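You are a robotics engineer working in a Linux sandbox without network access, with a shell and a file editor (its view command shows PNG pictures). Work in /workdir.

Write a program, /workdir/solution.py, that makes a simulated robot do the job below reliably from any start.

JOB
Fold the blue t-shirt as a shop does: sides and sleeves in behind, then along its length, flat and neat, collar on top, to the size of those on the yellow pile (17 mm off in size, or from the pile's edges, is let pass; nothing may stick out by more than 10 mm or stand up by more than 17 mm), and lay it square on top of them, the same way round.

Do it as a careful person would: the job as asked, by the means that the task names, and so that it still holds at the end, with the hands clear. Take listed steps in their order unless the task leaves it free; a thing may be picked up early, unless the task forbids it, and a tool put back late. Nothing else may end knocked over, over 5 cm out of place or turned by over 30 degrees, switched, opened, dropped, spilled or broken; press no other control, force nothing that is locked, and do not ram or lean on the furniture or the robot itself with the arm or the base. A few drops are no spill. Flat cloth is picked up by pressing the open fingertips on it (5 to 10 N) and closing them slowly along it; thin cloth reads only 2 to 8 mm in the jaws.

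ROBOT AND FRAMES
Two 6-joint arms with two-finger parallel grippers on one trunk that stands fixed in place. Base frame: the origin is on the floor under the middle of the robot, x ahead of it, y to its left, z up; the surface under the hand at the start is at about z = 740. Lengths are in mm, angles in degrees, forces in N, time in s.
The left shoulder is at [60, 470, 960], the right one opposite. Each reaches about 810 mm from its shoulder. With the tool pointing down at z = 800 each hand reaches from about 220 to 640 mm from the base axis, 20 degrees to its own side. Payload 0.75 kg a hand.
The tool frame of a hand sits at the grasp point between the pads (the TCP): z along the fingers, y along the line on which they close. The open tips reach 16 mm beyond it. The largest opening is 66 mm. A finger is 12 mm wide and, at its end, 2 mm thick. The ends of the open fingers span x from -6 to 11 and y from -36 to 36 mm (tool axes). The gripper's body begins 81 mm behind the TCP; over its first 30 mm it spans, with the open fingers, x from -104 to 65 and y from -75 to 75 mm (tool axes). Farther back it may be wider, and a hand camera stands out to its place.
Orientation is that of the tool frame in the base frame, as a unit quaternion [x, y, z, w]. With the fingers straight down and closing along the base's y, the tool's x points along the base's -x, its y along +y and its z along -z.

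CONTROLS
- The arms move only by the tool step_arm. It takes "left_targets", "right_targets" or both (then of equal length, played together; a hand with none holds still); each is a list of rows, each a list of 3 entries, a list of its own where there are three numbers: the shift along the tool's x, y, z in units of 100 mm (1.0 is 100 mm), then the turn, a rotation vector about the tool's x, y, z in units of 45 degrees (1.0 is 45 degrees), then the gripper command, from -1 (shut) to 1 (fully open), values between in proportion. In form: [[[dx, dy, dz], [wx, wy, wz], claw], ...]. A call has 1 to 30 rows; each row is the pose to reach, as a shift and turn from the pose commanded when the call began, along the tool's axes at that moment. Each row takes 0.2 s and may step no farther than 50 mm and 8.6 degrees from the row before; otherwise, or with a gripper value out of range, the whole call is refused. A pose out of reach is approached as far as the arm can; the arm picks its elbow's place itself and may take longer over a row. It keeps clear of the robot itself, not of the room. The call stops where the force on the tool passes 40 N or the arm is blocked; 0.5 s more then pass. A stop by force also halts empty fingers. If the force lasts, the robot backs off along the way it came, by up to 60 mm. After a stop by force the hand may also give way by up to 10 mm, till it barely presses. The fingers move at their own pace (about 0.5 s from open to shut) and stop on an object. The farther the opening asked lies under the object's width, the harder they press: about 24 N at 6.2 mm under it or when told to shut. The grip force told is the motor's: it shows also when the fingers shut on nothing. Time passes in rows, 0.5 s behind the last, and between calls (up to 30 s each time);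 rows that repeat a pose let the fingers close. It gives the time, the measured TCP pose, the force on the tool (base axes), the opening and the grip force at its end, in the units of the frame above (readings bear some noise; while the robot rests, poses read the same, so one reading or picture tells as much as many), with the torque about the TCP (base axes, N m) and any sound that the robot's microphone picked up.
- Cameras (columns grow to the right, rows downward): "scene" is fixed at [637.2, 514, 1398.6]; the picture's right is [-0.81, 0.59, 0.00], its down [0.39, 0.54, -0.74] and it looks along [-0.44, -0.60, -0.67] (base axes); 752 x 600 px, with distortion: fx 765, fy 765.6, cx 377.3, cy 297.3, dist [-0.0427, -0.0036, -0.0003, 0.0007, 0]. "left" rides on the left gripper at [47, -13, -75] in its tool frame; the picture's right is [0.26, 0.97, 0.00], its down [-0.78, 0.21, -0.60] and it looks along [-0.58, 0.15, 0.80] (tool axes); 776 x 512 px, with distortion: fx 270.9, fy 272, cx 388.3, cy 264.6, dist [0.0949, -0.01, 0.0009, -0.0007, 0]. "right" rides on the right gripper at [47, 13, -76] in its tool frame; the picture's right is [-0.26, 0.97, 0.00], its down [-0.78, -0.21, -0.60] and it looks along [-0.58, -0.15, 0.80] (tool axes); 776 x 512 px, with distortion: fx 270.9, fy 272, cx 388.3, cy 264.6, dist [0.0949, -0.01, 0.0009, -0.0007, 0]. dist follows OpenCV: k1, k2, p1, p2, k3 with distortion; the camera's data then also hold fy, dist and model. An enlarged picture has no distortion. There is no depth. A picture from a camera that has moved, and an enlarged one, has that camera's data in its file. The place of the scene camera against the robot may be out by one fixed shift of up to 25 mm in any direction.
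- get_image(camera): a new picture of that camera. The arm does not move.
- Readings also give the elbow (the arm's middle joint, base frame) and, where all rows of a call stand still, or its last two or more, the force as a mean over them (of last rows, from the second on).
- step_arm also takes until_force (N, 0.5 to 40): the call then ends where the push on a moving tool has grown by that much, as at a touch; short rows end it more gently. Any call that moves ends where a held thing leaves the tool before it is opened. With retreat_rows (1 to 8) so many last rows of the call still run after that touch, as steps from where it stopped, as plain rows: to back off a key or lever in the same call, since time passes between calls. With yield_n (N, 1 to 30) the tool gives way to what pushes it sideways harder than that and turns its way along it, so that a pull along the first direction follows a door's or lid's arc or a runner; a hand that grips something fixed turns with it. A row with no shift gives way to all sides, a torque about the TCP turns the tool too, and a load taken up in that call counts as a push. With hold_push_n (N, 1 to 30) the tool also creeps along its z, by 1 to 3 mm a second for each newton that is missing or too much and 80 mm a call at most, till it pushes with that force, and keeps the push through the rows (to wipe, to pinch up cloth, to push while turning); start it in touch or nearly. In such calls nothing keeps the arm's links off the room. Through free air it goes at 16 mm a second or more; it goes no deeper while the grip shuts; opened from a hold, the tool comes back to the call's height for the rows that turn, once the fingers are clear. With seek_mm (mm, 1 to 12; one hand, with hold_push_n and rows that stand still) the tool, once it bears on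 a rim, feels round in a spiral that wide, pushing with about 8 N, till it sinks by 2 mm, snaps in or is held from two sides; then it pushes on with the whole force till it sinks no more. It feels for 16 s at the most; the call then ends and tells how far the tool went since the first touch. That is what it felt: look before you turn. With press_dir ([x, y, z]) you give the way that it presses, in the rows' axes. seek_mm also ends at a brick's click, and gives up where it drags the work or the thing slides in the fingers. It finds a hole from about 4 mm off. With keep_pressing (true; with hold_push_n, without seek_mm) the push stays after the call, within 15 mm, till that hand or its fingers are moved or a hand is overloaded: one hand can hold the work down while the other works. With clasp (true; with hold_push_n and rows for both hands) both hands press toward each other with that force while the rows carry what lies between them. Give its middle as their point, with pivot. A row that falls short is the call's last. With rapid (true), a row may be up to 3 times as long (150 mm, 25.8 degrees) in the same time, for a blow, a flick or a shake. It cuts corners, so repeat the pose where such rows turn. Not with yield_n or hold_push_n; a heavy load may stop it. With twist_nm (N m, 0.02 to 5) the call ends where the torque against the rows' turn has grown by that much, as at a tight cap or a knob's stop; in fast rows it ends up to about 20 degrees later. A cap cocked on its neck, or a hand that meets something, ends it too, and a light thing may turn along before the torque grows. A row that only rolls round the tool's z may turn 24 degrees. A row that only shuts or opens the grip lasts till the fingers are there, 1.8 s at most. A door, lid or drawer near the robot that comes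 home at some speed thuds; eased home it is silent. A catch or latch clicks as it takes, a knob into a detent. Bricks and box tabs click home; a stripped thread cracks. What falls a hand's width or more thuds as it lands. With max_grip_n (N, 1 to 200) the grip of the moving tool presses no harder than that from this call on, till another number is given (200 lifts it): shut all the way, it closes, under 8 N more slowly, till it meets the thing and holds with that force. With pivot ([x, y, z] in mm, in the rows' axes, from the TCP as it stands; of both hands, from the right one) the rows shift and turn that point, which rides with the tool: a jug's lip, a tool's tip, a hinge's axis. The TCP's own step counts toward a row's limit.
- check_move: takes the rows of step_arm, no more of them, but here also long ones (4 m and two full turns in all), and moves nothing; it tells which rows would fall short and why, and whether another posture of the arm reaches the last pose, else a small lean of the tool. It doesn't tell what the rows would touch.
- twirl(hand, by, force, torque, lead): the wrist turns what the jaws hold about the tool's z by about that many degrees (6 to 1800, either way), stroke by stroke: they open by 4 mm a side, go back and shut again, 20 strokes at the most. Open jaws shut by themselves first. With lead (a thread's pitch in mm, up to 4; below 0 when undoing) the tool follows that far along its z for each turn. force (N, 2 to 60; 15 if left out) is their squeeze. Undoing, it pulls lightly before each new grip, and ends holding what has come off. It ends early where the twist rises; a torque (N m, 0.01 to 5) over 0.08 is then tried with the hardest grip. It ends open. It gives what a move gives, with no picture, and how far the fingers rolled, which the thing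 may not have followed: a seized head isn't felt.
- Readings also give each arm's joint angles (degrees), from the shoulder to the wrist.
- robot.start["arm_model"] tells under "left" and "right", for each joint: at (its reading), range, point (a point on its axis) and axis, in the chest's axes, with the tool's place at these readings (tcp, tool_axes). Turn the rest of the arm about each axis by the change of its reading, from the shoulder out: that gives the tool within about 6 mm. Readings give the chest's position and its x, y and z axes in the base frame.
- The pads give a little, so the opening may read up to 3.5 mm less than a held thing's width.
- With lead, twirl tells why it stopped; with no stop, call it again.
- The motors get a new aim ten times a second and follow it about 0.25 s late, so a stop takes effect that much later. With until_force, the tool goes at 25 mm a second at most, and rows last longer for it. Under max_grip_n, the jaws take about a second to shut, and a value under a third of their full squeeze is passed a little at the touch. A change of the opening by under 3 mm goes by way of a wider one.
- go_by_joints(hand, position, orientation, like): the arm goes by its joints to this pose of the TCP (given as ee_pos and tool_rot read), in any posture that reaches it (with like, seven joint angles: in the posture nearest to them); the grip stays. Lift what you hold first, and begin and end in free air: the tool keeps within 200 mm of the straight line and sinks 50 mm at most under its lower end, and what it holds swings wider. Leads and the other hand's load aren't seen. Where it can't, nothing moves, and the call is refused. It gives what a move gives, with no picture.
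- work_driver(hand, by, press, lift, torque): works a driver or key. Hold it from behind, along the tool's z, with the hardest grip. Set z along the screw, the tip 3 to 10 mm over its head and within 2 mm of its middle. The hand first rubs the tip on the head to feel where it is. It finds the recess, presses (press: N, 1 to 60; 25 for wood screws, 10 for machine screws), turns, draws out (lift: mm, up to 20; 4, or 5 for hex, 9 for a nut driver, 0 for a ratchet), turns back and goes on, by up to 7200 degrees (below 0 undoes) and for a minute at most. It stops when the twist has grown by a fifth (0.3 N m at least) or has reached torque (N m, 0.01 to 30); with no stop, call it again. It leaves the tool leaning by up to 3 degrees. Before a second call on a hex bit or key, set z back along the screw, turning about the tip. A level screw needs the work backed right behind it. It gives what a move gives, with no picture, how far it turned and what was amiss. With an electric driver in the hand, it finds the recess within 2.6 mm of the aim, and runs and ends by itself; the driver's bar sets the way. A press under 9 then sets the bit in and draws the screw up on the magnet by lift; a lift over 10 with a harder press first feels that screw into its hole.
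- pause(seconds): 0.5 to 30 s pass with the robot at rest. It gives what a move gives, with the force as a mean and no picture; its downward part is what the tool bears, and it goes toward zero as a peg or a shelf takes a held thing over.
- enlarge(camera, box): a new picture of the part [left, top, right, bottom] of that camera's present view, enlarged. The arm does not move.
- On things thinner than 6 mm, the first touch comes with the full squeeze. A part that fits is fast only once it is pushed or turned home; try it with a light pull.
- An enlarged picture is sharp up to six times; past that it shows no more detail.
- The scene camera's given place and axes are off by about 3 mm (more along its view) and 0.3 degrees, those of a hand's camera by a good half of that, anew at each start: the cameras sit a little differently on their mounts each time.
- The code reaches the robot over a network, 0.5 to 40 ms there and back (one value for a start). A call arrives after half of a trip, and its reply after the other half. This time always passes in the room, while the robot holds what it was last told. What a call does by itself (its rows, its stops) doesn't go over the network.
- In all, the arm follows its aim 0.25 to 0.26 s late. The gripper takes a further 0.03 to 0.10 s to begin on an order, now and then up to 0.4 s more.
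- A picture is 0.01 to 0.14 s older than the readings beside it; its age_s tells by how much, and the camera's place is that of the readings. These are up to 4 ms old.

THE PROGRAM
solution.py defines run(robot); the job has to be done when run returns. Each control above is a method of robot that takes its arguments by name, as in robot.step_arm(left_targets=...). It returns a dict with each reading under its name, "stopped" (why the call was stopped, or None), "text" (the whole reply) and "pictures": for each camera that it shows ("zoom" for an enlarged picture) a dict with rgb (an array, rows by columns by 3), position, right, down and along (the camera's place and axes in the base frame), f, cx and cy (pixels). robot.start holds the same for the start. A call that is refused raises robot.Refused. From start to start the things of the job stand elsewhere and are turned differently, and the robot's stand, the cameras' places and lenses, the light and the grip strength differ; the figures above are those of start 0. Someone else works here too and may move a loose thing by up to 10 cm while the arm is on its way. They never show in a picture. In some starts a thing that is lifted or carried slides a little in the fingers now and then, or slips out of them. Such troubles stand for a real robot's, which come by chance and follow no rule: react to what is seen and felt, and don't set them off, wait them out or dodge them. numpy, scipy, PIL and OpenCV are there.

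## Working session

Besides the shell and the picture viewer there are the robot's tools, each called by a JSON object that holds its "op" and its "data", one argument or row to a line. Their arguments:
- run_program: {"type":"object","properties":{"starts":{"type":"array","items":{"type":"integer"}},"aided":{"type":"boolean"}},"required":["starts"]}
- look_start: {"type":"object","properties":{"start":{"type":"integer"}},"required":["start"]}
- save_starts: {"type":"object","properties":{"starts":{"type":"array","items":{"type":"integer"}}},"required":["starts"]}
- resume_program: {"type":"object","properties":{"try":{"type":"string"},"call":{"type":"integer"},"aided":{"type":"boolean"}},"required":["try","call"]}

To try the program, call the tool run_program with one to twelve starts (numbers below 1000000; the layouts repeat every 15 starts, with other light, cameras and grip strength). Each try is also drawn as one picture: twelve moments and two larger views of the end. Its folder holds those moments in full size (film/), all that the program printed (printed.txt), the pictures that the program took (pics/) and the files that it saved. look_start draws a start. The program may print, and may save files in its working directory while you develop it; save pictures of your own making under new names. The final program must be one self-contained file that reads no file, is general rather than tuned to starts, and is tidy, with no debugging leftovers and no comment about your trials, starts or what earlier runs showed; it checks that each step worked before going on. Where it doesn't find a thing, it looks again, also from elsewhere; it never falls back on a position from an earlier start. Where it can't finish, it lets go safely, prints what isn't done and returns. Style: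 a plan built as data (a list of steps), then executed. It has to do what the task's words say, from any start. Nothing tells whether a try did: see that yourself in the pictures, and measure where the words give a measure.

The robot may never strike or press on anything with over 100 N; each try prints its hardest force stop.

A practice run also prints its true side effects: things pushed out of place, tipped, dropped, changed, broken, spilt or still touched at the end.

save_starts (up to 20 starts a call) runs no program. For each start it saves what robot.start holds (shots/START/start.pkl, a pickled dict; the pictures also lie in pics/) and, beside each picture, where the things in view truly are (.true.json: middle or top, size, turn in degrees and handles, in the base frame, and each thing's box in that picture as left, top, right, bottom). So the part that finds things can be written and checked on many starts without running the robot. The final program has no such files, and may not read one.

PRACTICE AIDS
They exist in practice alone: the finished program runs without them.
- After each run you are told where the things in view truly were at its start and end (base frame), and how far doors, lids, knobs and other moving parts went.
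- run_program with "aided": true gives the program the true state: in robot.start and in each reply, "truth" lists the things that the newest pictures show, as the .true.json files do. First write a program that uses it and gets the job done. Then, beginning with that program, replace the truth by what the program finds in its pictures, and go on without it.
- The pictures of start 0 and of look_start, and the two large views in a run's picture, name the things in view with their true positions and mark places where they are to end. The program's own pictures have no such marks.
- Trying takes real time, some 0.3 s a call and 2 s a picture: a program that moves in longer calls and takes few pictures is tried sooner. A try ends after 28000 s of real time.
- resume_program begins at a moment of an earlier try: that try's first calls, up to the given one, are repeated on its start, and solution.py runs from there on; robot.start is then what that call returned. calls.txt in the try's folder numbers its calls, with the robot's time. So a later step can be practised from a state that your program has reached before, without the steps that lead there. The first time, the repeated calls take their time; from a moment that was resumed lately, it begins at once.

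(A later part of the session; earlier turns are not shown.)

```bash
cd /workdir && wc -l src/*.py && cat src/a_geometry.py src/b_arms.py
```

```text
  191 src/a_geometry.py
  160 src/b_arms.py
  242 src/c_vision.py
  188 src/d_skills.py
  324 src/e_steps.py
   70 src/f_plan.py
 1175 total
"""Fold the blue t-shirt and lay it on the yellow pile. Lengths in mm, angles in degrees."""
import itertools

import cv2
import numpy as np
from scipy import ndimage
from scipy.spatial.transform import Rotation, Slerp
import json, pickle, time  #dbg
LOG = open('log.txt', 'w')  #dbg
np.set_printoptions(precision=1, suppress=True, linewidth=200)  #dbg
def log(*a): print(__import__('re').sub(r'(\.\d)\d+', r'\1', ' '.join(map(str, a)).replace('np.float64', '')) if a[0] != '  look' else ' '.join(map(str, a)), file=LOG, flush=True)  #dbg

HANDS = ("left", "right")
OTHER = {"left": "right", "right": "left"}
SIDE = {"left": 1, "right": -1}
SHOULDER = {hand: np.array([60.0, 470.0 * SIDE[hand], 960.0]) for hand in HANDS}
MIRROR = {"left": np.array([-1, 1, 1, -1, 1, -1]), "right": np.ones(6)}
UPPER_ARM, FOREARM, HAND_LENGTH, ELBOW_KINK = 305.9, 300.0, 199.7, 11.3
FINGERS_DOWN = np.diag([-1.0, 1.0, -1.0])
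OPEN, SHUT = 66.0, 0.0
GRIPPER_BODY = np.array([*itertools.product((-36, 36), (-76, 76), (-81, -111)),
                         *itertools.product((-104, 65), (-30, 30), (-81, -111))], float)
FINGERTIP, GRIP_DEPTH = 16.0, 12.0
PACKET = np.array([226.0, 186.0])
PILE_HEIGHT = 42.0
P = {}  #dbg
TABLE, STAND_FACE, STAND_TOP = 740.0, 190.0, 835.0
UP = np.array([0.0, 0.0, 1.0])


class Setback(Exception):
    """A step did not give what the next one needs."""


class OutOfReach(Setback):
    """The arm could not follow its rows."""


# ---------------------------------------------------------------- geometry

def wrap(angle, period=360):
    return (angle + period / 2) % period - period / 2


def heading(angle):
    return np.array([np.cos(np.radians(angle)), np.sin(np.radians(angle))])


def angle_of(vector):
    return float(np.degrees(np.arctan2(vector[1], vector[0])))


def length(vector):
    return float(np.linalg.norm(vector))


def at(point, z):
    return np.array([point[0], point[1], z], float)


def about(axis, angle):
    """Rotation about the x (0), y (1) or z (2) axis."""
    c, s = heading(angle)
    i, j = (axis + 1) % 3, (axis + 2) % 3
    matrix = np.eye(3)
    matrix[i, i], matrix[i, j], matrix[j, i], matrix[j, j] = c, -s, s, c
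    return matrix


def turn_between(first, second):
    return float(np.degrees(np.arccos(np.clip((np.trace(first.T @ second) - 1) / 2, -1, 1))))


def tool(yaw=0.0, lean=0.0, toward=None):
    """Fingers down and turned by yaw, then leaned so that the tips point to the bearing toward."""
    toward = yaw if toward is None else toward
    return about(2, toward) @ about(1, -lean) @ about(2, yaw - toward) @ FINGERS_DOWN


def sideways(hand, ahead, yaw, lean, roll):
    """Fingers pointing in at a strip of cloth from the hand's own side; at a roll of 90 one lies under the other."""
    return tool(ahead - SIDE[hand] * yaw, lean) @ about(2, SIDE[hand] * roll)


def bearing(hand, point):
    return angle_of(np.asarray(point)[:2] - SHOULDER[hand][:2])


def links(q):
    """The frames of an arm's six links."""
    angles = (q[0], q[1] + ELBOW_KINK - 90, q[2] - ELBOW_KINK, q[3], q[4], q[5])
    return list(itertools.accumulate(map(about, (2, 1, 1, 0, 1, 0), angles), np.matmul))


def joint_axes(q):
    return np.array([frame[:, axis] for frame, axis in zip(links(q), (2, 1, 1, 0, 1, 0))])


def forward(hand, q):
    _, upper, fore, _, _, last = links(q)
    point = SHOULDER[hand] + UPPER_ARM * upper[:, 0] + FOREARM * fore[:, 0] + HAND_LENGTH * last[:, 0]
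    return point, np.column_stack([-last[:, 2], last[:, 1], last[:, 0]])


def stretch(hand, point, axes):
    """Distance from the shoulder to the wrist."""
    return length(point - HAND_LENGTH * axes[:, 2] - SHOULDER[hand])


def inverse(hand, point, axes, roll=0.0):
    """Joint angles for a tool pose, with the forearm's roll nearest to the given one."""
    wrist = point - HAND_LENGTH * axes[:, 2] - SHOULDER[hand]
    d = min(length(wrist), UPPER_ARM + FOREARM - 1)
    rise = angle_of((length(wrist[:2]), wrist[2]))
    rise += np.degrees(np.arccos((UPPER_ARM ** 2 + d ** 2 - FOREARM ** 2) / (2 * UPPER_ARM * d)))
    bend = np.degrees(np.arccos((d ** 2 - UPPER_ARM ** 2 - FOREARM ** 2) / (2 * UPPER_ARM * FOREARM)))
    fore = about(2, angle_of(wrist)) @ about(1, bend - rise)
    m = fore.T @ np.column_stack([axes[:, 2], axes[:, 1], -axes[:, 0]])
    q4, q5 = angle_of((-m[2, 0], m[1, 0])), angle_of((m[0, 0], length(m[1:, 0])))
    if abs(wrap(q4 - roll)) > 90:
        q4, q5 = wrap(q4 + 180), -q5
    rest = (about(0, q4) @ about(1, q5)).T @ m
    return np.array([angle_of(wrist), 90 - ELBOW_KINK - rise, bend + ELBOW_KINK, q4, q5, angle_of(rest[1:, 1])])


def roll_limit(q):
    """A nearly straight wrist tilts sideways only by spinning the forearm; this much of that is allowed."""
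    bent, sideways = np.abs(q[4] * heading(q[3]))
    return 3 * bent + 6 * max(0.0, sideways - 15)


def with_roll(hand, point, q, roll):
    """Joint angles near q with the given roll of the forearm: the tool stays on the point and tilts a little."""
    excess = wrap(q[3] - roll)
    q = np.r_[q[:3], roll, q[4] * heading(excess)[0], wrap(q[5] + excess)]
    for _ in range(5 if excess else 0):
        q[:3] = inverse(hand, point, forward(hand, q)[1])[:3]
    return q


def easy_inverse(hand, point, axes):
    q = inverse(hand, point, axes)
    return with_roll(hand, point, q, np.clip(q[3], -roll_limit(q), roll_limit(q)))


def joint_path(hand, start, poses):
    """Joint angles along tool poses; the wrist turns over only where it cannot keep its usual posture."""
    path = [start] + [easy_inverse(hand, *pose) for pose in poses]
    if np.abs(np.diff(path, axis=0)[:, 3:]).max() < 45:
        return path
    path = [start]
    for point, axes in poses:
        last = path[-1]
        q = inverse(hand, point, axes, last[3])
        roll = last[3] + wrap(q[3] - last[3]) * q[4] ** 2 / (q[4] ** 2 + 8 ** 2)
        q = with_roll(hand, point, q, np.clip(roll, -165, 165))
        path.append(np.r_[q[:5], np.clip(last[5] + wrap(q[5] - last[5]), -165, 165)])
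    return path


def reaches(hand, point, axes, limit=570.0):
    body = point + GRIPPER_BODY @ axes.T
    if not 170 < stretch(hand, point, axes) < limit or np.any((body[:, 0] < STAND_FACE) & (body[:, 2] < STAND_TOP)):
        return False
    q = inverse(hand, point, axes)
    return -98 < q[1] < 69 and abs(q[3]) < min(80, roll_limit(q) + 1) and -98 < q[4] < 119 and abs(q[5]) < 165


def leaned(hand, point, axes, least=0, limit=570.0):
    """The given tool axes, leaned away from the shoulder no more than it takes to reach the point."""
    frame = about(2, bearing(hand, point))
    for lean in range(least, 100, 2):
        tilted = frame @ about(1, -lean) @ frame.T @ axes
        if reaches(hand, point, tilted, limit + max(0, lean - 40) * 0.6):
            return tilted
    raise Setback(f"the {hand} hand does not reach {np.round(point)}")


def pinch_axes(hand, tips, closing=None, slack=0.7, least=0):
    """Tool axes that put both fingertips level on a spot, closing as nearly as may be along the given bearing."""
    natural = bearing(hand, tips)
    wanted = natural if closing is None else natural + wrap(closing - 90 - natural, 180)
    choices = sorted(itertools.product(range(-90, 91, 5), range(least, 53, 4)), key=lambda c: abs(c[0]) + slack * c[1])
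    for limit in (560, 585):
        for swivel, lean in choices:
            axes = tool(wanted + swivel, lean)
            point = tips - FINGERTIP * axes[:, 2]
            if reaches(hand, point - 8 * UP, axes, limit) and reaches(hand, point + 70 * UP, axes, limit + 10):
                return axes
    raise Setback(f"the {hand} hand cannot pinch at {np.round(tips)}")


# ---------------------------------------------------------------- motion

class Arms:
    """Both arms, moved in true poses: the joints' zero errors are taken out of aims and readings."""

    ROW_TIME, ROW_SHIFT, ROW_TURN = 0.2, 46.0, 7.8

    def __init__(self, robot):
        self.robot = robot
        self.reading = robot.start
        self.zero = {hand: np.zeros(6) for hand in HANDS}
        self.sent = {hand: self.read_joints(hand) for hand in HANDS}
        self.jaws = {hand: OPEN for hand in HANDS}
        self.truth = None; self.t0 = time.time()  #dbg

    def read_joints(self, hand):
        return np.delete(self.reading[hand + "_joint angles"], 2) * MIRROR[hand]

    def read_pose(self, hand):
        axes = Rotation.from_quat(self.reading[hand + "_tool_rot"]).as_matrix()
        return np.array(self.reading[hand + "_ee_pos"], float), axes

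    def pose(self, hand):
        return forward(hand, self.read_joints(hand) + self.zero[hand])

    def place(self, hand):
        return self.pose(hand)[0]

    def aim(self, hand):
        return forward(hand, self.sent[hand] + self.zero[hand])

    def lift_force(self, hand):
        return self.reading[hand + "_ft_force"][2]

    def holds(self, hand):
        return self.jaws[hand] == SHUT and self.reading[hand + "_width"] > 0.7

    def command(self, control, **arguments):
        try:
            self.reading = control(**arguments)
        except self.robot.Refused as refusal:
            raise Setback(f"the robot refused a move: {refusal}") from refusal

    def go_by_joints(self, hand, q):
        point, axes = forward(hand, q)
        self.command(
            self.robot.go_by_joints, hand=hand, position=point.tolist(), orientation=Rotation.from_matrix(axes).as_quat().tolist(),
            like=np.insert(q * MIRROR[hand], 2, 0).tolist())
        self.sent[hand] = q

    def take_aim(self, hand):
        """Make the robot's commanded pose a known one: the place where the hand stands."""
        self.sent[hand] = inverse(hand, *self.read_pose(hand), self.read_joints(hand)[3])
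        try:
            self.go_by_joints(hand, self.sent[hand])
        except Setback:
            pass
            log('take_aim refused', hand)  #dbg

    def play(self, tracks):
        """Send rows of (true joint angles, opening) for one hand or both."""
        for first in range(0, len(next(iter(tracks.values()))), 30):
            chunk = {hand: track[first:first + 30] for hand, track in tracks.items()}
            targets = {}
            for hand, track in chunk.items():
                origin, frame = forward(hand, self.sent[hand])
                targets[hand + "_targets"] = rows = []
                for q, jaws in track:
                    point, axes = forward(hand, q - self.zero[hand])
                    turn = Rotation.from_matrix(frame.T @ axes).as_rotvec(degrees=True)
                    rows.append([(frame.T @ (point - origin) / 100).tolist(), (turn / 45).tolist(),
                                 float(np.clip(2 * jaws / OPEN - 1, -1, 1))])
            self.command(self.robot.step_arm, **targets)
            for hand, track in chunk.items():
                self.sent[hand], self.jaws[hand] = track[-1][0] - self.zero[hand], track[-1][1]
                log('  t=%.1f r=%.0f #%d' % (self.reading['time'], time.time() - self.t0, self.robot._n), hand[0], self.aim(hand)[0].round(), 'err', self.place(hand) - self.aim(hand)[0], 'rot %.0f' % turn_between(self.pose(hand)[1], self.aim(hand)[1]), 'w', self.reading[hand + '_width'], 'F', self.reading[hand + '_ft_force'], 'q', track[-1][0].round())  #dbg
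            if self.reading["stopped"] or "out of reach" in self.reading["text"]:
                log('STOP', self.reading['text'])  #dbg
                for hand in chunk:
                    self.take_aim(hand)
                raise Setback("a move was stopped") if self.reading["stopped"] else OutOfReach("a move fell short")

    def follow(self, paths, speed, jaws=None, rest=0, ease=True):
        """Run along finely sampled joint paths together, at about the given speed."""
        costs = []
        for hand, path in paths.items():
            poses = [forward(hand, q - self.zero[hand]) for q in path]
            costs.append([max(length(b[0] - a[0]) / min(self.ROW_SHIFT, speed * self.ROW_TIME),
                              turn_between(a[1], b[1]) / self.ROW_TURN, np.abs(v - u).max() / 16, 1e-4)
                          for a, b, u, v in zip(poses, poses[1:], path, path[1:])])
        along = np.r_[0, np.cumsum(np.max(costs, axis=0))]
        ramp = 3.0 if ease and along[-1] > 2 else 1.0
        for count in itertools.count(1):
            pace = np.minimum(1, np.minimum(np.arange(1, count + 1), np.arange(count, 0, -1)) / ramp)
            if pace.sum() >= along[-1]:
                break
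        marks = np.cumsum(pace) / pace.sum()
        tracks = {}
        for hand, path in paths.items():
            start = self.jaws[hand]
            end = start if jaws is None else jaws[hand] if isinstance(jaws, dict) else jaws
            track = [(np.array([np.interp(mark * along[-1], along, joint) for joint in np.transpose(path)]),
                      start + (end - start) * mark) for mark in marks]
            tracks[hand] = track[:-1] + [(track[-1][0], end)] * (1 + rest)
        self.play(tracks)

    def swing(self, goals, speed=240, **how):
        """Go to {hand: (point, axes)} with all joints turning evenly."""
        for hand, goal in goals.items():
            if abs(self.read_joints(hand)[3]) > 90 or abs(self.read_joints(hand)[3] - self.sent[hand][3]) > 60:
                self.go_by_joints(hand, easy_inverse(hand, *goal) - self.zero[hand])
        for last_try in (False, True):
            try:
                return self.follow({hand: np.linspace(self.sent[hand] + self.zero[hand], easy_inverse(hand, *goal), 40)
                                    for hand, goal in goals.items()}, speed, **how)
            except OutOfReach:
                if last_try:
                    raise
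                for hand, goal in goals.items():
                    self.go_by_joints(hand, easy_inverse(hand, *goal) - self.zero[hand])

    def trace(self, stations, speed=180, **how):
        """Go in straight lines through a list of {hand: (point, axes)}."""
        paths = {}
        for hand in stations[0]:
            stops, poses = [self.aim(hand)] + [station[hand] for station in stations], []
            for (p0, a0), (p1, a1) in zip(stops, stops[1:]):
                parts = np.linspace(0, 1, 21)[1:]
                poses += zip(p0 + np.outer(parts, p1 - p0), Slerp([0, 1], Rotation.from_matrix([a0, a1]))(parts).as_matrix())
            paths[hand] = joint_path(hand, self.sent[hand] + self.zero[hand], poses)
        self.follow(paths, speed, **how)

    def shifted(self, shifts):
        return {hand: (self.aim(hand)[0] + shift, self.aim(hand)[1]) for hand, shift in shifts.items()}

    def trued(self, goals):
        """Aims that make up for the joints' present lag and sag."""
        return {hand: (point + self.aim(hand)[0] - self.place(hand), axes) for hand, (point, axes) in goals.items()}

    def shift(self, shifts, speed=150, **how):
        self.trace([self.shifted(shifts)], speed, **how)

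    def settle(self, points, rounds=1):
        """Make up for the joints' friction and sag."""
        for _ in range(rounds):
            misses = {hand: point - self.place(hand) for hand, point in points.items()}
            if max(map(length, misses.values())) > 3:
                self.shift(misses)

    def look(self, hand):
        reply = self.robot.get_image(camera=hand)
        for t in reply.get('truth') or []:  #dbg
            if t['name'].startswith('blue'): self.truth = t; log('  truth', {k: t[k] for k in ('own_corners', 'neck', 'lies_open', 'top_z')})  #dbg
        log('  look', hand, self.robot._n, json.dumps([self.read_joints(hand).tolist(), self.zero[hand].round(2).tolist()]))  #dbg
        return View(hand, reply["pictures"][hand], self.read_joints(hand), self.zero[hand])

def peek(arms, tag):  #dbg
    R = arms.robot.get_image(camera='scene').get('truth') or []  #dbg
    log('peek', tag, [fingertips(arms, h).round() for h in HANDS], *[[t.get(k) for k in ('own_corners', 'neck', 'top_z')] for t in R if t['name'].startswith('blue')], [(t['centre'][:2], t['yaw']) for t in R if 'yellow' in t['name'] and t['centre'][2] > 760])  #dbg
```

```bash
cd /workdir && cat src/c_vision.py
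```

```text
# ---------------------------------------------------------------- seeing

class View:
    """A hand camera's picture with the camera's true pose."""

    def __init__(self, hand, picture, joints, zero):
        self.hand, self.joints, self.rgb = hand, joints, picture["rgb"]
        self.lens = np.array([[picture["f"], 0, picture["cx"]], [0, picture["fy"], picture["cy"]], [0, 0, 1]])
        self.dist = np.array(picture["dist"], float)
        point, axes = forward(hand, joints)
        self.mount = (axes.T @ (picture["position"] - point),
                      axes.T @ np.column_stack([picture["right"], picture["down"], picture["along"]]))
        self.locate(zero)
        self.red, self.green, self.blue = np.log(cv2.GaussianBlur(np.float32(self.rgb), (0, 0), 1) + 6).transpose(2, 0, 1)

    def locate(self, zero):
        point, axes = forward(self.hand, self.joints + zero)
        self.position, self.axes = point + axes @ self.mount[0], axes @ self.mount[1]

    def sight(self, pixels):
        """Pixels as (x, y, 1) in the camera's axes."""
        flat = cv2.undistortPointsIter(np.reshape(pixels, (-1, 1, 2)).astype(float), self.lens, self.dist,
                                       None, None, (3, 30, 1e-7)).reshape(-1, 2)
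        return np.column_stack([flat, np.ones(len(flat))])

    def rays(self, pixels):
        rays = self.sight(pixels) @ self.axes.T
        return rays / np.linalg.norm(rays, axis=1, keepdims=True)

    def unhidden(self, x, y):
        """Whether the open fingers leave this line of sight free."""
        x = x * SIDE[self.hand]
        one = (y > -0.37 - 0.06 * x) & (x < -0.28) & (x < -0.396 - 0.58 * y)
        two = (x > 0.265 + 0.22 * y) & (y > -0.3375 + 0.45 * x)
        return ~(one | two)

    def project(self, points):
        """Columns and rows of points, and whether the picture shows them."""
        local = (points - self.position) @ self.axes
        depth = np.maximum(local[..., 2], 1e-3)
        x, y = np.clip(local[..., 0] / depth, -3, 3), np.clip(local[..., 1] / depth, -3, 3)
        k1, k2, p1, p2, _ = self.dist
        r2 = x * x + y * y
        gain = 1 + k1 * r2 + k2 * r2 * r2
        column = (x * gain + 2 * p1 * x * y + p2 * (r2 + 2 * x * x)) * self.lens[0, 0] + self.lens[0, 2]
        row = (y * gain + p1 * (r2 + 2 * y * y) + 2 * p2 * x * y) * self.lens[1, 1] + self.lens[1, 2]
        rows, columns = self.rgb.shape[:2]
        inside = (column > 1) & (column < columns - 2) & (row > 1) & (row < rows - 2) & (r2 < 3.5)
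        return column, row, inside & self.unhidden(x, y)

    def sample(self, layer, points):
        column, row, shown = self.project(points)
        return ndimage.map_coordinates(np.float32(layer), [row, column], order=1), shown

    def cloth(self):
        return grown(self.blue - self.red > 0.55, self.blue - self.red > 0.25)

    def yellow(self):
        return (np.minimum(self.red, self.green) - self.blue > 0.6) & (self.red - self.green < 0.45)

    def orange(self):
        return (self.red - self.blue > 0.6) & (self.red - self.green > 0.2)

    def straight_edges(self):
        """For each straight edge of the room, the normal of its plane through the camera, scaled by its length."""
        grey = np.log(cv2.GaussianBlur(np.float32(self.rgb).mean(2), (0, 0), 1) / 12 + 1) * 80
        finder = cv2.createLineSegmentDetector(cv2.LSD_REFINE_STD, 0.8, 0.6, 1.0)
        found = finder.detect(np.uint8(np.clip(grey, 0, 255)))[0]
        if found is None:
            return np.zeros((0, 3))
        ends = found.reshape(-1, 2, 2)
        first, last = self.sight(ends[:, 0]), self.sight(ends[:, 1])
        keep = (np.linalg.norm(ends[:, 0] - ends[:, 1], axis=1) > 25) & self.unhidden(*((first + last) / 2).T[:2])
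        first, last = (p / np.linalg.norm(p, axis=1, keepdims=True) for p in (first, last))
        return np.cross(first, last)[keep]


def grown(seed, within, least=30):
    labels, count = ndimage.label(within)
    good = np.bincount(labels[seed & within], minlength=count + 1) > least
    return good[labels]


def joint_zeros(views):
    """The joints' zero errors that make the room's edges level, upright and square to the robot."""
    edges = [view.straight_edges() for view in views]
    size = np.linalg.norm(np.vstack(edges), axis=1)

    def slants(zero):
        normals, levers = [], []
        for view, found in zip(views, edges):
            view.locate(zero)
            normals.append(found @ view.axes.T)
            levers.append(np.cross(joint_axes(view.joints + zero)[None], normals[-1][:, None]))
        return np.vstack(normals) / size[:, None], np.radians(np.vstack(levers)) / size[:, None, None]

    normals, levers = slants(np.zeros(6))
    wrists = np.array(list(itertools.product(np.arange(-9, 9.1, 1.5), repeat=3)))
    slant = np.abs(normals + np.einsum("gj,njk->gnk", wrists, levers[:, 3:])).min(2)
    zero = np.r_[0, 0, 0, wrists[(np.exp(-(slant / 0.02) ** 2) @ size).argmax()]]
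    prior = np.diag(1 / np.array([0.5, 0.5, 0.5, 3, 3, 3]) ** 2)
    for _ in range(12):
        normals, levers = slants(zero)
        each, axis = np.arange(len(size)), np.abs(normals).argmin(1)
        slant, lever = normals[each, axis], levers[each, :, axis]
        weight = np.exp(-(slant / 0.015) ** 2) / (0.008 ** 2 + (0.002 / size) ** 2)
        zero = zero - np.linalg.solve((lever.T * weight) @ lever + prior, (lever.T * weight) @ slant + prior @ zero)
    slants(zero)
    return zero


CELL = 2.0
GRID = np.stack(np.meshgrid(np.arange(170, 760, CELL), np.arange(-640, 580, CELL), indexing="ij"), -1)


def from_above(views, layer, z):
    """A layer of the pictures as a map of the level z; near and steep views count most. Unseen cells are NaN."""
    points = np.dstack([GRID, np.full(GRID.shape[:2], z)])
    total, weights = np.zeros(GRID.shape[:2]), np.zeros(GRID.shape[:2])
    for view in views:
        value, shown = view.sample(layer(view), points)
        distance = np.linalg.norm(points - view.position, axis=-1)
        weight = shown * ((view.position[2] - z) / distance) ** 8 / distance ** 2
        total, weights = total + weight * value, weights + weight
    return total / np.where(weights > 0, weights, np.nan)


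def largest(mask, least=400):
    labels, _ = ndimage.label(ndimage.binary_opening(mask, iterations=1))
    sizes = np.bincount(labels.ravel(), minlength=2)[1:]
    return ndimage.binary_fill_holes(labels == 1 + sizes.argmax()) if sizes.max() >= least else None


def shirt_map(views, z=TABLE + 6):
    mask = largest(from_above(views, View.cloth, z) > 0.5)
    if mask is None:
        raise Setback("the blue shirt is not in sight")
    return mask


class Outline:
    """A patch on the table in its own axes: along (away from the robot) and across (to the left)."""

    def __init__(self, mask, ahead=None):
        self.points = GRID[mask]
        self.turn_to(wrap(cv2.minAreaRect(np.float32(self.points))[2], 90) if ahead is None else ahead)

    def turn_to(self, ahead):
        self.ahead, self.axes = ahead, np.array([heading(ahead), heading(ahead + 90)])
        self.local = self.points @ self.axes.T
        low, high = self.local.min(0) - CELL / 2, self.local.max(0) + CELL / 2
        self.near, self.size, self.centre = low[0], high - low, (low + high) / 2 @ self.axes

    def point(self, along, across):
        """In the base frame; along counts from the near end."""
        return np.array([self.near + along, across]) @ self.axes

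    def edges(self, first, last):
        """Rows of (along, left edge, right edge)."""
        rows = [(along, self.local[np.abs(self.local[:, 0] - self.near - along) < 2.5, 1])
                for along in np.arange(first, last + 1, 4.0)]
        rows = [(along, row.max(), row.min()) for along, row in rows if len(row)]
        if not rows:
            raise Setback("the shirt is shorter than it should be")
        return np.array(rows)

    def edge(self, hand, first, last):
        return float(np.median(self.edges(first, last)[:, 1 + HANDS.index(hand)]))

    def middle(self, first, last):
        return (self.edge("left", first, last) + self.edge("right", first, last)) / 2

    def width(self, first, last):
        return self.edge("left", first, last) - self.edge("right", first, last)

    def straighten(self, near, far):
        """Turn the axes to the line through the middles of two stretches."""
        for _ in range(2):
            self.turn_to(self.ahead + angle_of((np.mean(far) - np.mean(near), self.middle(*far) - self.middle(*near))))
        return self.ahead


def pile_outline(views):
    mask = largest(from_above(views, View.yellow, TABLE + 0.72 * PILE_HEIGHT) > 0.5, 3000)
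    if mask is None:
        raise Setback("the yellow pile is not in sight")
    return Outline(mask)


def outermost(points, direction, depth=6):
    """The tip of an outline in a direction."""
    reach = points @ direction
    middle = points[reach > reach.max() - depth].mean(0)
    return middle + (reach.max() - middle @ direction) * direction


def right_bound(views, start):
    """The y at which the bare table ends, going right from start."""
    warmth = from_above(views, lambda view: view.red - view.blue, TABLE + 15)
    bright = from_above(views, lambda view: view.green, TABLE + 15)
    table = np.nanmedian(warmth[bright > np.nanpercentile(bright, 70)])
    things = ndimage.binary_opening(warmth > table + 0.33, iterations=2) & (GRID[..., 0] > 250) & (GRID[..., 0] < 610)
    ys = np.r_[GRID[0, 0, 1], GRID[0, things.sum(0) > 4, 1]]
    return ys[ys < start].max()


def table_edges(views, pile):
    """The x of the table's near edge and the y of its left edge: where the brightness steps most."""
    bright = np.nan_to_num(from_above(views, lambda view: view.green, TABLE))
    xs, ys = GRID[:, 0, 0], GRID[0, :, 1]
    rise = np.median(ndimage.gaussian_filter1d(bright, 2, 0, order=1)[:, np.abs(ys + 50) < 250], axis=1)
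    fall = np.median(ndimage.gaussian_filter1d(bright, 2, 1, order=1)[np.abs(xs - 450) < 190], axis=0)
    beyond = ys > min(pile.points[:, 1].max() + 6, ys[-2])
    return xs[rise[xs < 320].argmax()], ys[beyond][fall[beyond].argmin()]


def print_area(views, mask):
    """Square millimetres of the shirt that are not blue: its front bears a print by the hem."""
    inside = ndimage.binary_erosion(cv2.fillConvexPoly(np.zeros(mask.shape, np.uint8),
                                                       cv2.convexHull(cv2.findNonZero(np.uint8(mask))), 1), iterations=2)
    orange = from_above(views, View.orange, TABLE + 6) > 0.5
    return (inside & orange & ndimage.binary_dilation(mask, iterations=12)).sum() * CELL ** 2


def hanging_cloth(views, holder):
    """Points under the holding hand that are cloth in all the views."""
    across, down = np.arange(-130, 131, 4.0), np.arange(-600, -100, 4.0)
    points = holder + np.stack(np.meshgrid(across, across, down, indexing="ij"), -1).reshape(-1, 3)
    points = points[points[:, 2] > TABLE + 40]
    for view in views:
        value, shown = view.sample(view.cloth(), points)
        points = points[shown & (value > 0.5)]
    if len(points) < 30:
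        raise Setback("no cloth is seen hanging from the hand")
    return points


def lowest(points):
    bottom = np.sort(points[:, 2])[3]
    return at(np.median(points[points[:, 2] < bottom + 13], axis=0), bottom)
```

```bash
cd /workdir && cat src/d_skills.py
```

```text
# ---------------------------------------------------------------- skills

def mirrored(hand, x, y, z):
    return np.array([x, SIDE[hand] * y, z], float)


def rest_pose(hand):
    return mirrored(hand, 330, 300, 1100), tool()


def overlook(arms, lane):
    """Pictures of the table round the lane from both hands."""
    views = []
    for x, lean in ((385, 10), (290, 0)):
        points = {hand: mirrored(hand, x, max(SIDE[hand] * lane + 170, 130), 1180) for hand in HANDS}
        arms.swing({hand: (point, leaned(hand, point, tool(-20 * SIDE[hand], lean))) for hand, point in points.items()},
                   jaws=OPEN)
        views += [arms.look(hand) for hand in HANDS]
    return views


def fingertips(arms, hand):
    point, axes = arms.pose(hand)
    return point + FINGERTIP * axes[:, 2]


def shut(arms, hands, rows=5):
    """Close the jaws slowly; whether each hand has got cloth."""
    arms.play({hand: [(arms.sent[hand] + arms.zero[hand], arms.jaws[hand] * max(0.0, 1 - row / rows))
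                      for row in range(1, rows + 2)] for hand in hands})
    return all(arms.holds(hand) for hand in hands)


def pinch(arms, grips, refine=None, press=True):
    """Pinch flat cloth. grips: {hand: (spot for the fingertips, tool axes, opening)}.

    refine(hand, view, spot) gives a better spot from a close look.
    """
    spots = {hand: np.array(grip[0], float) for hand, grip in grips.items()}
    arms.swing({hand: (spot - FINGERTIP * axes[:, 2] + 75 * UP, axes) for hand, (spot, axes, _) in grips.items()},
               jaws=OPEN)
    arms.shift({hand: -35 * UP for hand in grips}, 120)
    if refine:
        spots = {hand: at(refine(hand, arms.look(hand), spot[:2]), spot[2]) for hand, spot in spots.items()}
    misses = {hand: spots[hand] + 40 * UP - fingertips(arms, hand) for hand in grips}
    arms.shift({hand: miss + 15 * UP for hand, miss in misses.items()}, jaws={h: g[2] for h, g in grips.items()})
    arms.shift({hand: -51 * UP for hand in grips}, 120)
    for _ in range(9 if press else 0):
        loose = [hand for hand in grips if arms.lift_force(hand) < 8 or fingertips(arms, hand)[2] > spots[hand][2] + 20]
        if not loose:
            break
        arms.shift({hand: -4 * UP for hand in loose})
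    log('pinch miss', {h: fingertips(arms, h) - spots[h] for h in grips})  #dbg
    return shut(arms, list(grips))


def let_go(arms, hands, opening=28):
    """Open a little and draw the fingers straight back, then up."""
    arms.shift({hand: 2 * UP for hand in hands}, 5, jaws=opening, ease=False)
    back = {hand: -35 * arms.aim(hand)[1][:, 2] for hand in hands}
    back = {hand: way if reaches(hand, arms.aim(hand)[0] + way, arms.aim(hand)[1], 605) else way / 4 + 25 * UP
            for hand, way in back.items()}
    arms.trace([arms.shifted(back), arms.shifted({hand: 2 * back[hand] + 40 * UP for hand in hands})], 150)


def check_hold(arms, hands=HANDS):
    if not all(arms.holds(hand) for hand in hands):
        raise Setback("the cloth slipped out of the fingers")


def abreast(x, y, z, spacing, yaw, least=0):
    """Poses of both hands side by side, turned towards each other by yaw."""
    points = {hand: np.array([x, y + SIDE[hand] * spacing / 2, z]) for hand in HANDS}
    return {hand: (point, leaned(hand, point, tool(-yaw * SIDE[hand]), least)) for hand, point in points.items()}


def carrying(hand, grip, upright, least=0):
    """The pose that holds pinched cloth at a point, leaned no more than needed."""
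    axes = leaned(hand, grip - GRIP_DEPTH * upright[:, 2] / 2, upright, least)
    return grip - GRIP_DEPTH * axes[:, 2], axes


def level_pose(hand, point, lean=80):
    return point, tool(bearing(hand, point), lean)


def hang(arms, holder):
    """Hold the shirt up high by one hand, the other out of its way."""
    free = OTHER[holder]
    arms.swing({holder: level_pose(holder, mirrored(holder, 420, 20, 1390), 86),
                free: level_pose(free, mirrored(free, 400, 290, 1020), 70)},
               jaws={holder: SHUT, free: OPEN}, rest=4)
    check_hold(arms, [holder])


def grab_lowest(arms, holder, depth):
    """Take the hanging shirt's lowest tip with the free hand; gives the length of cloth between the hands."""
    hand = OTHER[holder]

    def before(target):
        point, axes = level_pose(hand, target)
        return point - 140 * axes[:, 2] - 10 * UP, axes

    arms.swing({hand: before(at(arms.place(holder), 925))}, jaws=OPEN)
    for _ in range(3):
        top, front = arms.place(holder), arms.look(hand)
        points = hanging_cloth([front], top)
        tip = lowest(points[np.abs((points - top)[:, :2] @ heading(bearing(hand, top))) < 12])
        if tip[2] < 955 or top[2] < 1180:
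            break
        arms.swing({holder: level_pose(holder, at(top, max(1170, top[2] + 915 - tip[2])))}, 150, rest=2)
    aside = at(tip + mirrored(hand, 10, 240, 0), max(tip[2], 850) + 65)
    arms.swing({hand: (aside, tool(bearing(hand, aside) - 38 * SIDE[hand], 78))})
    side = arms.look(hand)
    tip = lowest(hanging_cloth([front, side], top))
    log('tip', tip)  #dbg
    if tip[2] < 845:
        raise Setback("the tip hangs too low to be taken")
    arms.swing({hand: before(tip + 22 * UP)}, jaws=OPEN)
    tip = lowest(hanging_cloth([side, arms.look(hand)], top))
    log('tip', tip)  #dbg
    axes = arms.aim(hand)[1]
    target = tip + 22 * UP + depth * axes[:, 2] + arms.aim(hand)[0] - arms.place(hand)
    arms.trace([{hand: (target - 70 * axes[:, 2], axes)}, {hand: (target, axes)}], 130)
    if shut(arms, [hand], 3):
        return length(arms.place(hand) - top)
    arms.shift({hand: -110 * axes[:, 2]}, jaws=OPEN)
    return None


def closer_tip(outward, inside, radius=36):
    """A refine for pinch: the spot so far inside the tip of the cloth that points outward."""
    def refine(hand, view, spot):
        direction = heading(outward[hand])
        span = np.arange(-radius, radius + 1.0)
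        offsets = np.stack(np.meshgrid(span, span), -1).reshape(-1, 2)
        points = spot + inside * direction + offsets[np.linalg.norm(offsets, axis=1) < radius]
        value, _ = view.sample(view.cloth(), np.column_stack([points, np.full(len(points), TABLE + 5)]))
        if (value > 0.5).sum() < 40:
            return spot
        log('closer', hand, outermost(points[value > 0.5], direction) - inside * direction - spot)  #dbg
        return outermost(points[value > 0.5], direction) - inside * direction
    return refine



def held(tips, axes):
    return tips - FINGERTIP * axes[:, 2], axes


def view_pile(arms, near):
    """Pictures of the pile from above its near corners."""
    views = []
    for aside in (-75, 45):
        point = np.array([np.clip(near[0] - 70, 300, 440), near[1] + aside, 1140])
        arms.swing({"left": (point, leaned("left", point, tool()))}, jaws=OPEN)
        views.append(arms.look("left"))
    return views


def pushing_pose(start, end, normal):
    """A hand, its tool axes and its opening for a push along the table from start to end."""
    choices = itertools.product(HANDS, range(-45, 46, 15), (30, 38, 46))
    for hand, swivel, lean in sorted(choices, key=lambda choice: abs(choice[1]) + choice[2]):
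        natural = bearing(hand, start)
        axes = tool(natural + wrap(normal + swivel - natural, 180), lean, normal + swivel)
        if all(reaches(hand, *held(at(point, TABLE + height), axes), 580) for point in (start, end) for height in (5, 60)):
            return hand, axes, 12 if swivel else OPEN
    raise Setback("no hand can push the pile")


def push_pile(arms, centre, ahead, shift):
    """Slide the pile with the fingertips, pushing at its foot and through its middle."""
    way = angle_of(shift)
    normal = way - wrap(way - ahead, 90)
    half = PACKET[round((normal - ahead) / 90) % 2] / 2 + 8
    touch = centre - heading(way) * half / heading(way - normal)[0]
    start, end = touch - 22 * heading(way), touch + shift + 5 * heading(way)
    hand, axes, opening = pushing_pose(start, end, normal)
    arms.swing({OTHER[hand]: rest_pose(OTHER[hand]), hand: carrying(hand, at(start, TABLE + 150), axes)}, jaws=opening)
    arms.trace([{hand: held(at(start, TABLE + 38), axes)}], 120)
    arms.shift({hand: at(start, TABLE + 13) - fingertips(arms, hand)}, 60)
    arms.shift({hand: at(end - start, 0)}, 50)
    log('pushed', hand, axes[:, 2], fingertips(arms, hand), end)  #dbg
    arms.trace([arms.shifted({hand: at(-20 * heading(way), 10)}),
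                {hand: carrying(hand, at(end - 30 * heading(way), TABLE + 150), axes)}], 120)
    arms.swing({hand: rest_pose(hand)}, jaws=OPEN)
```

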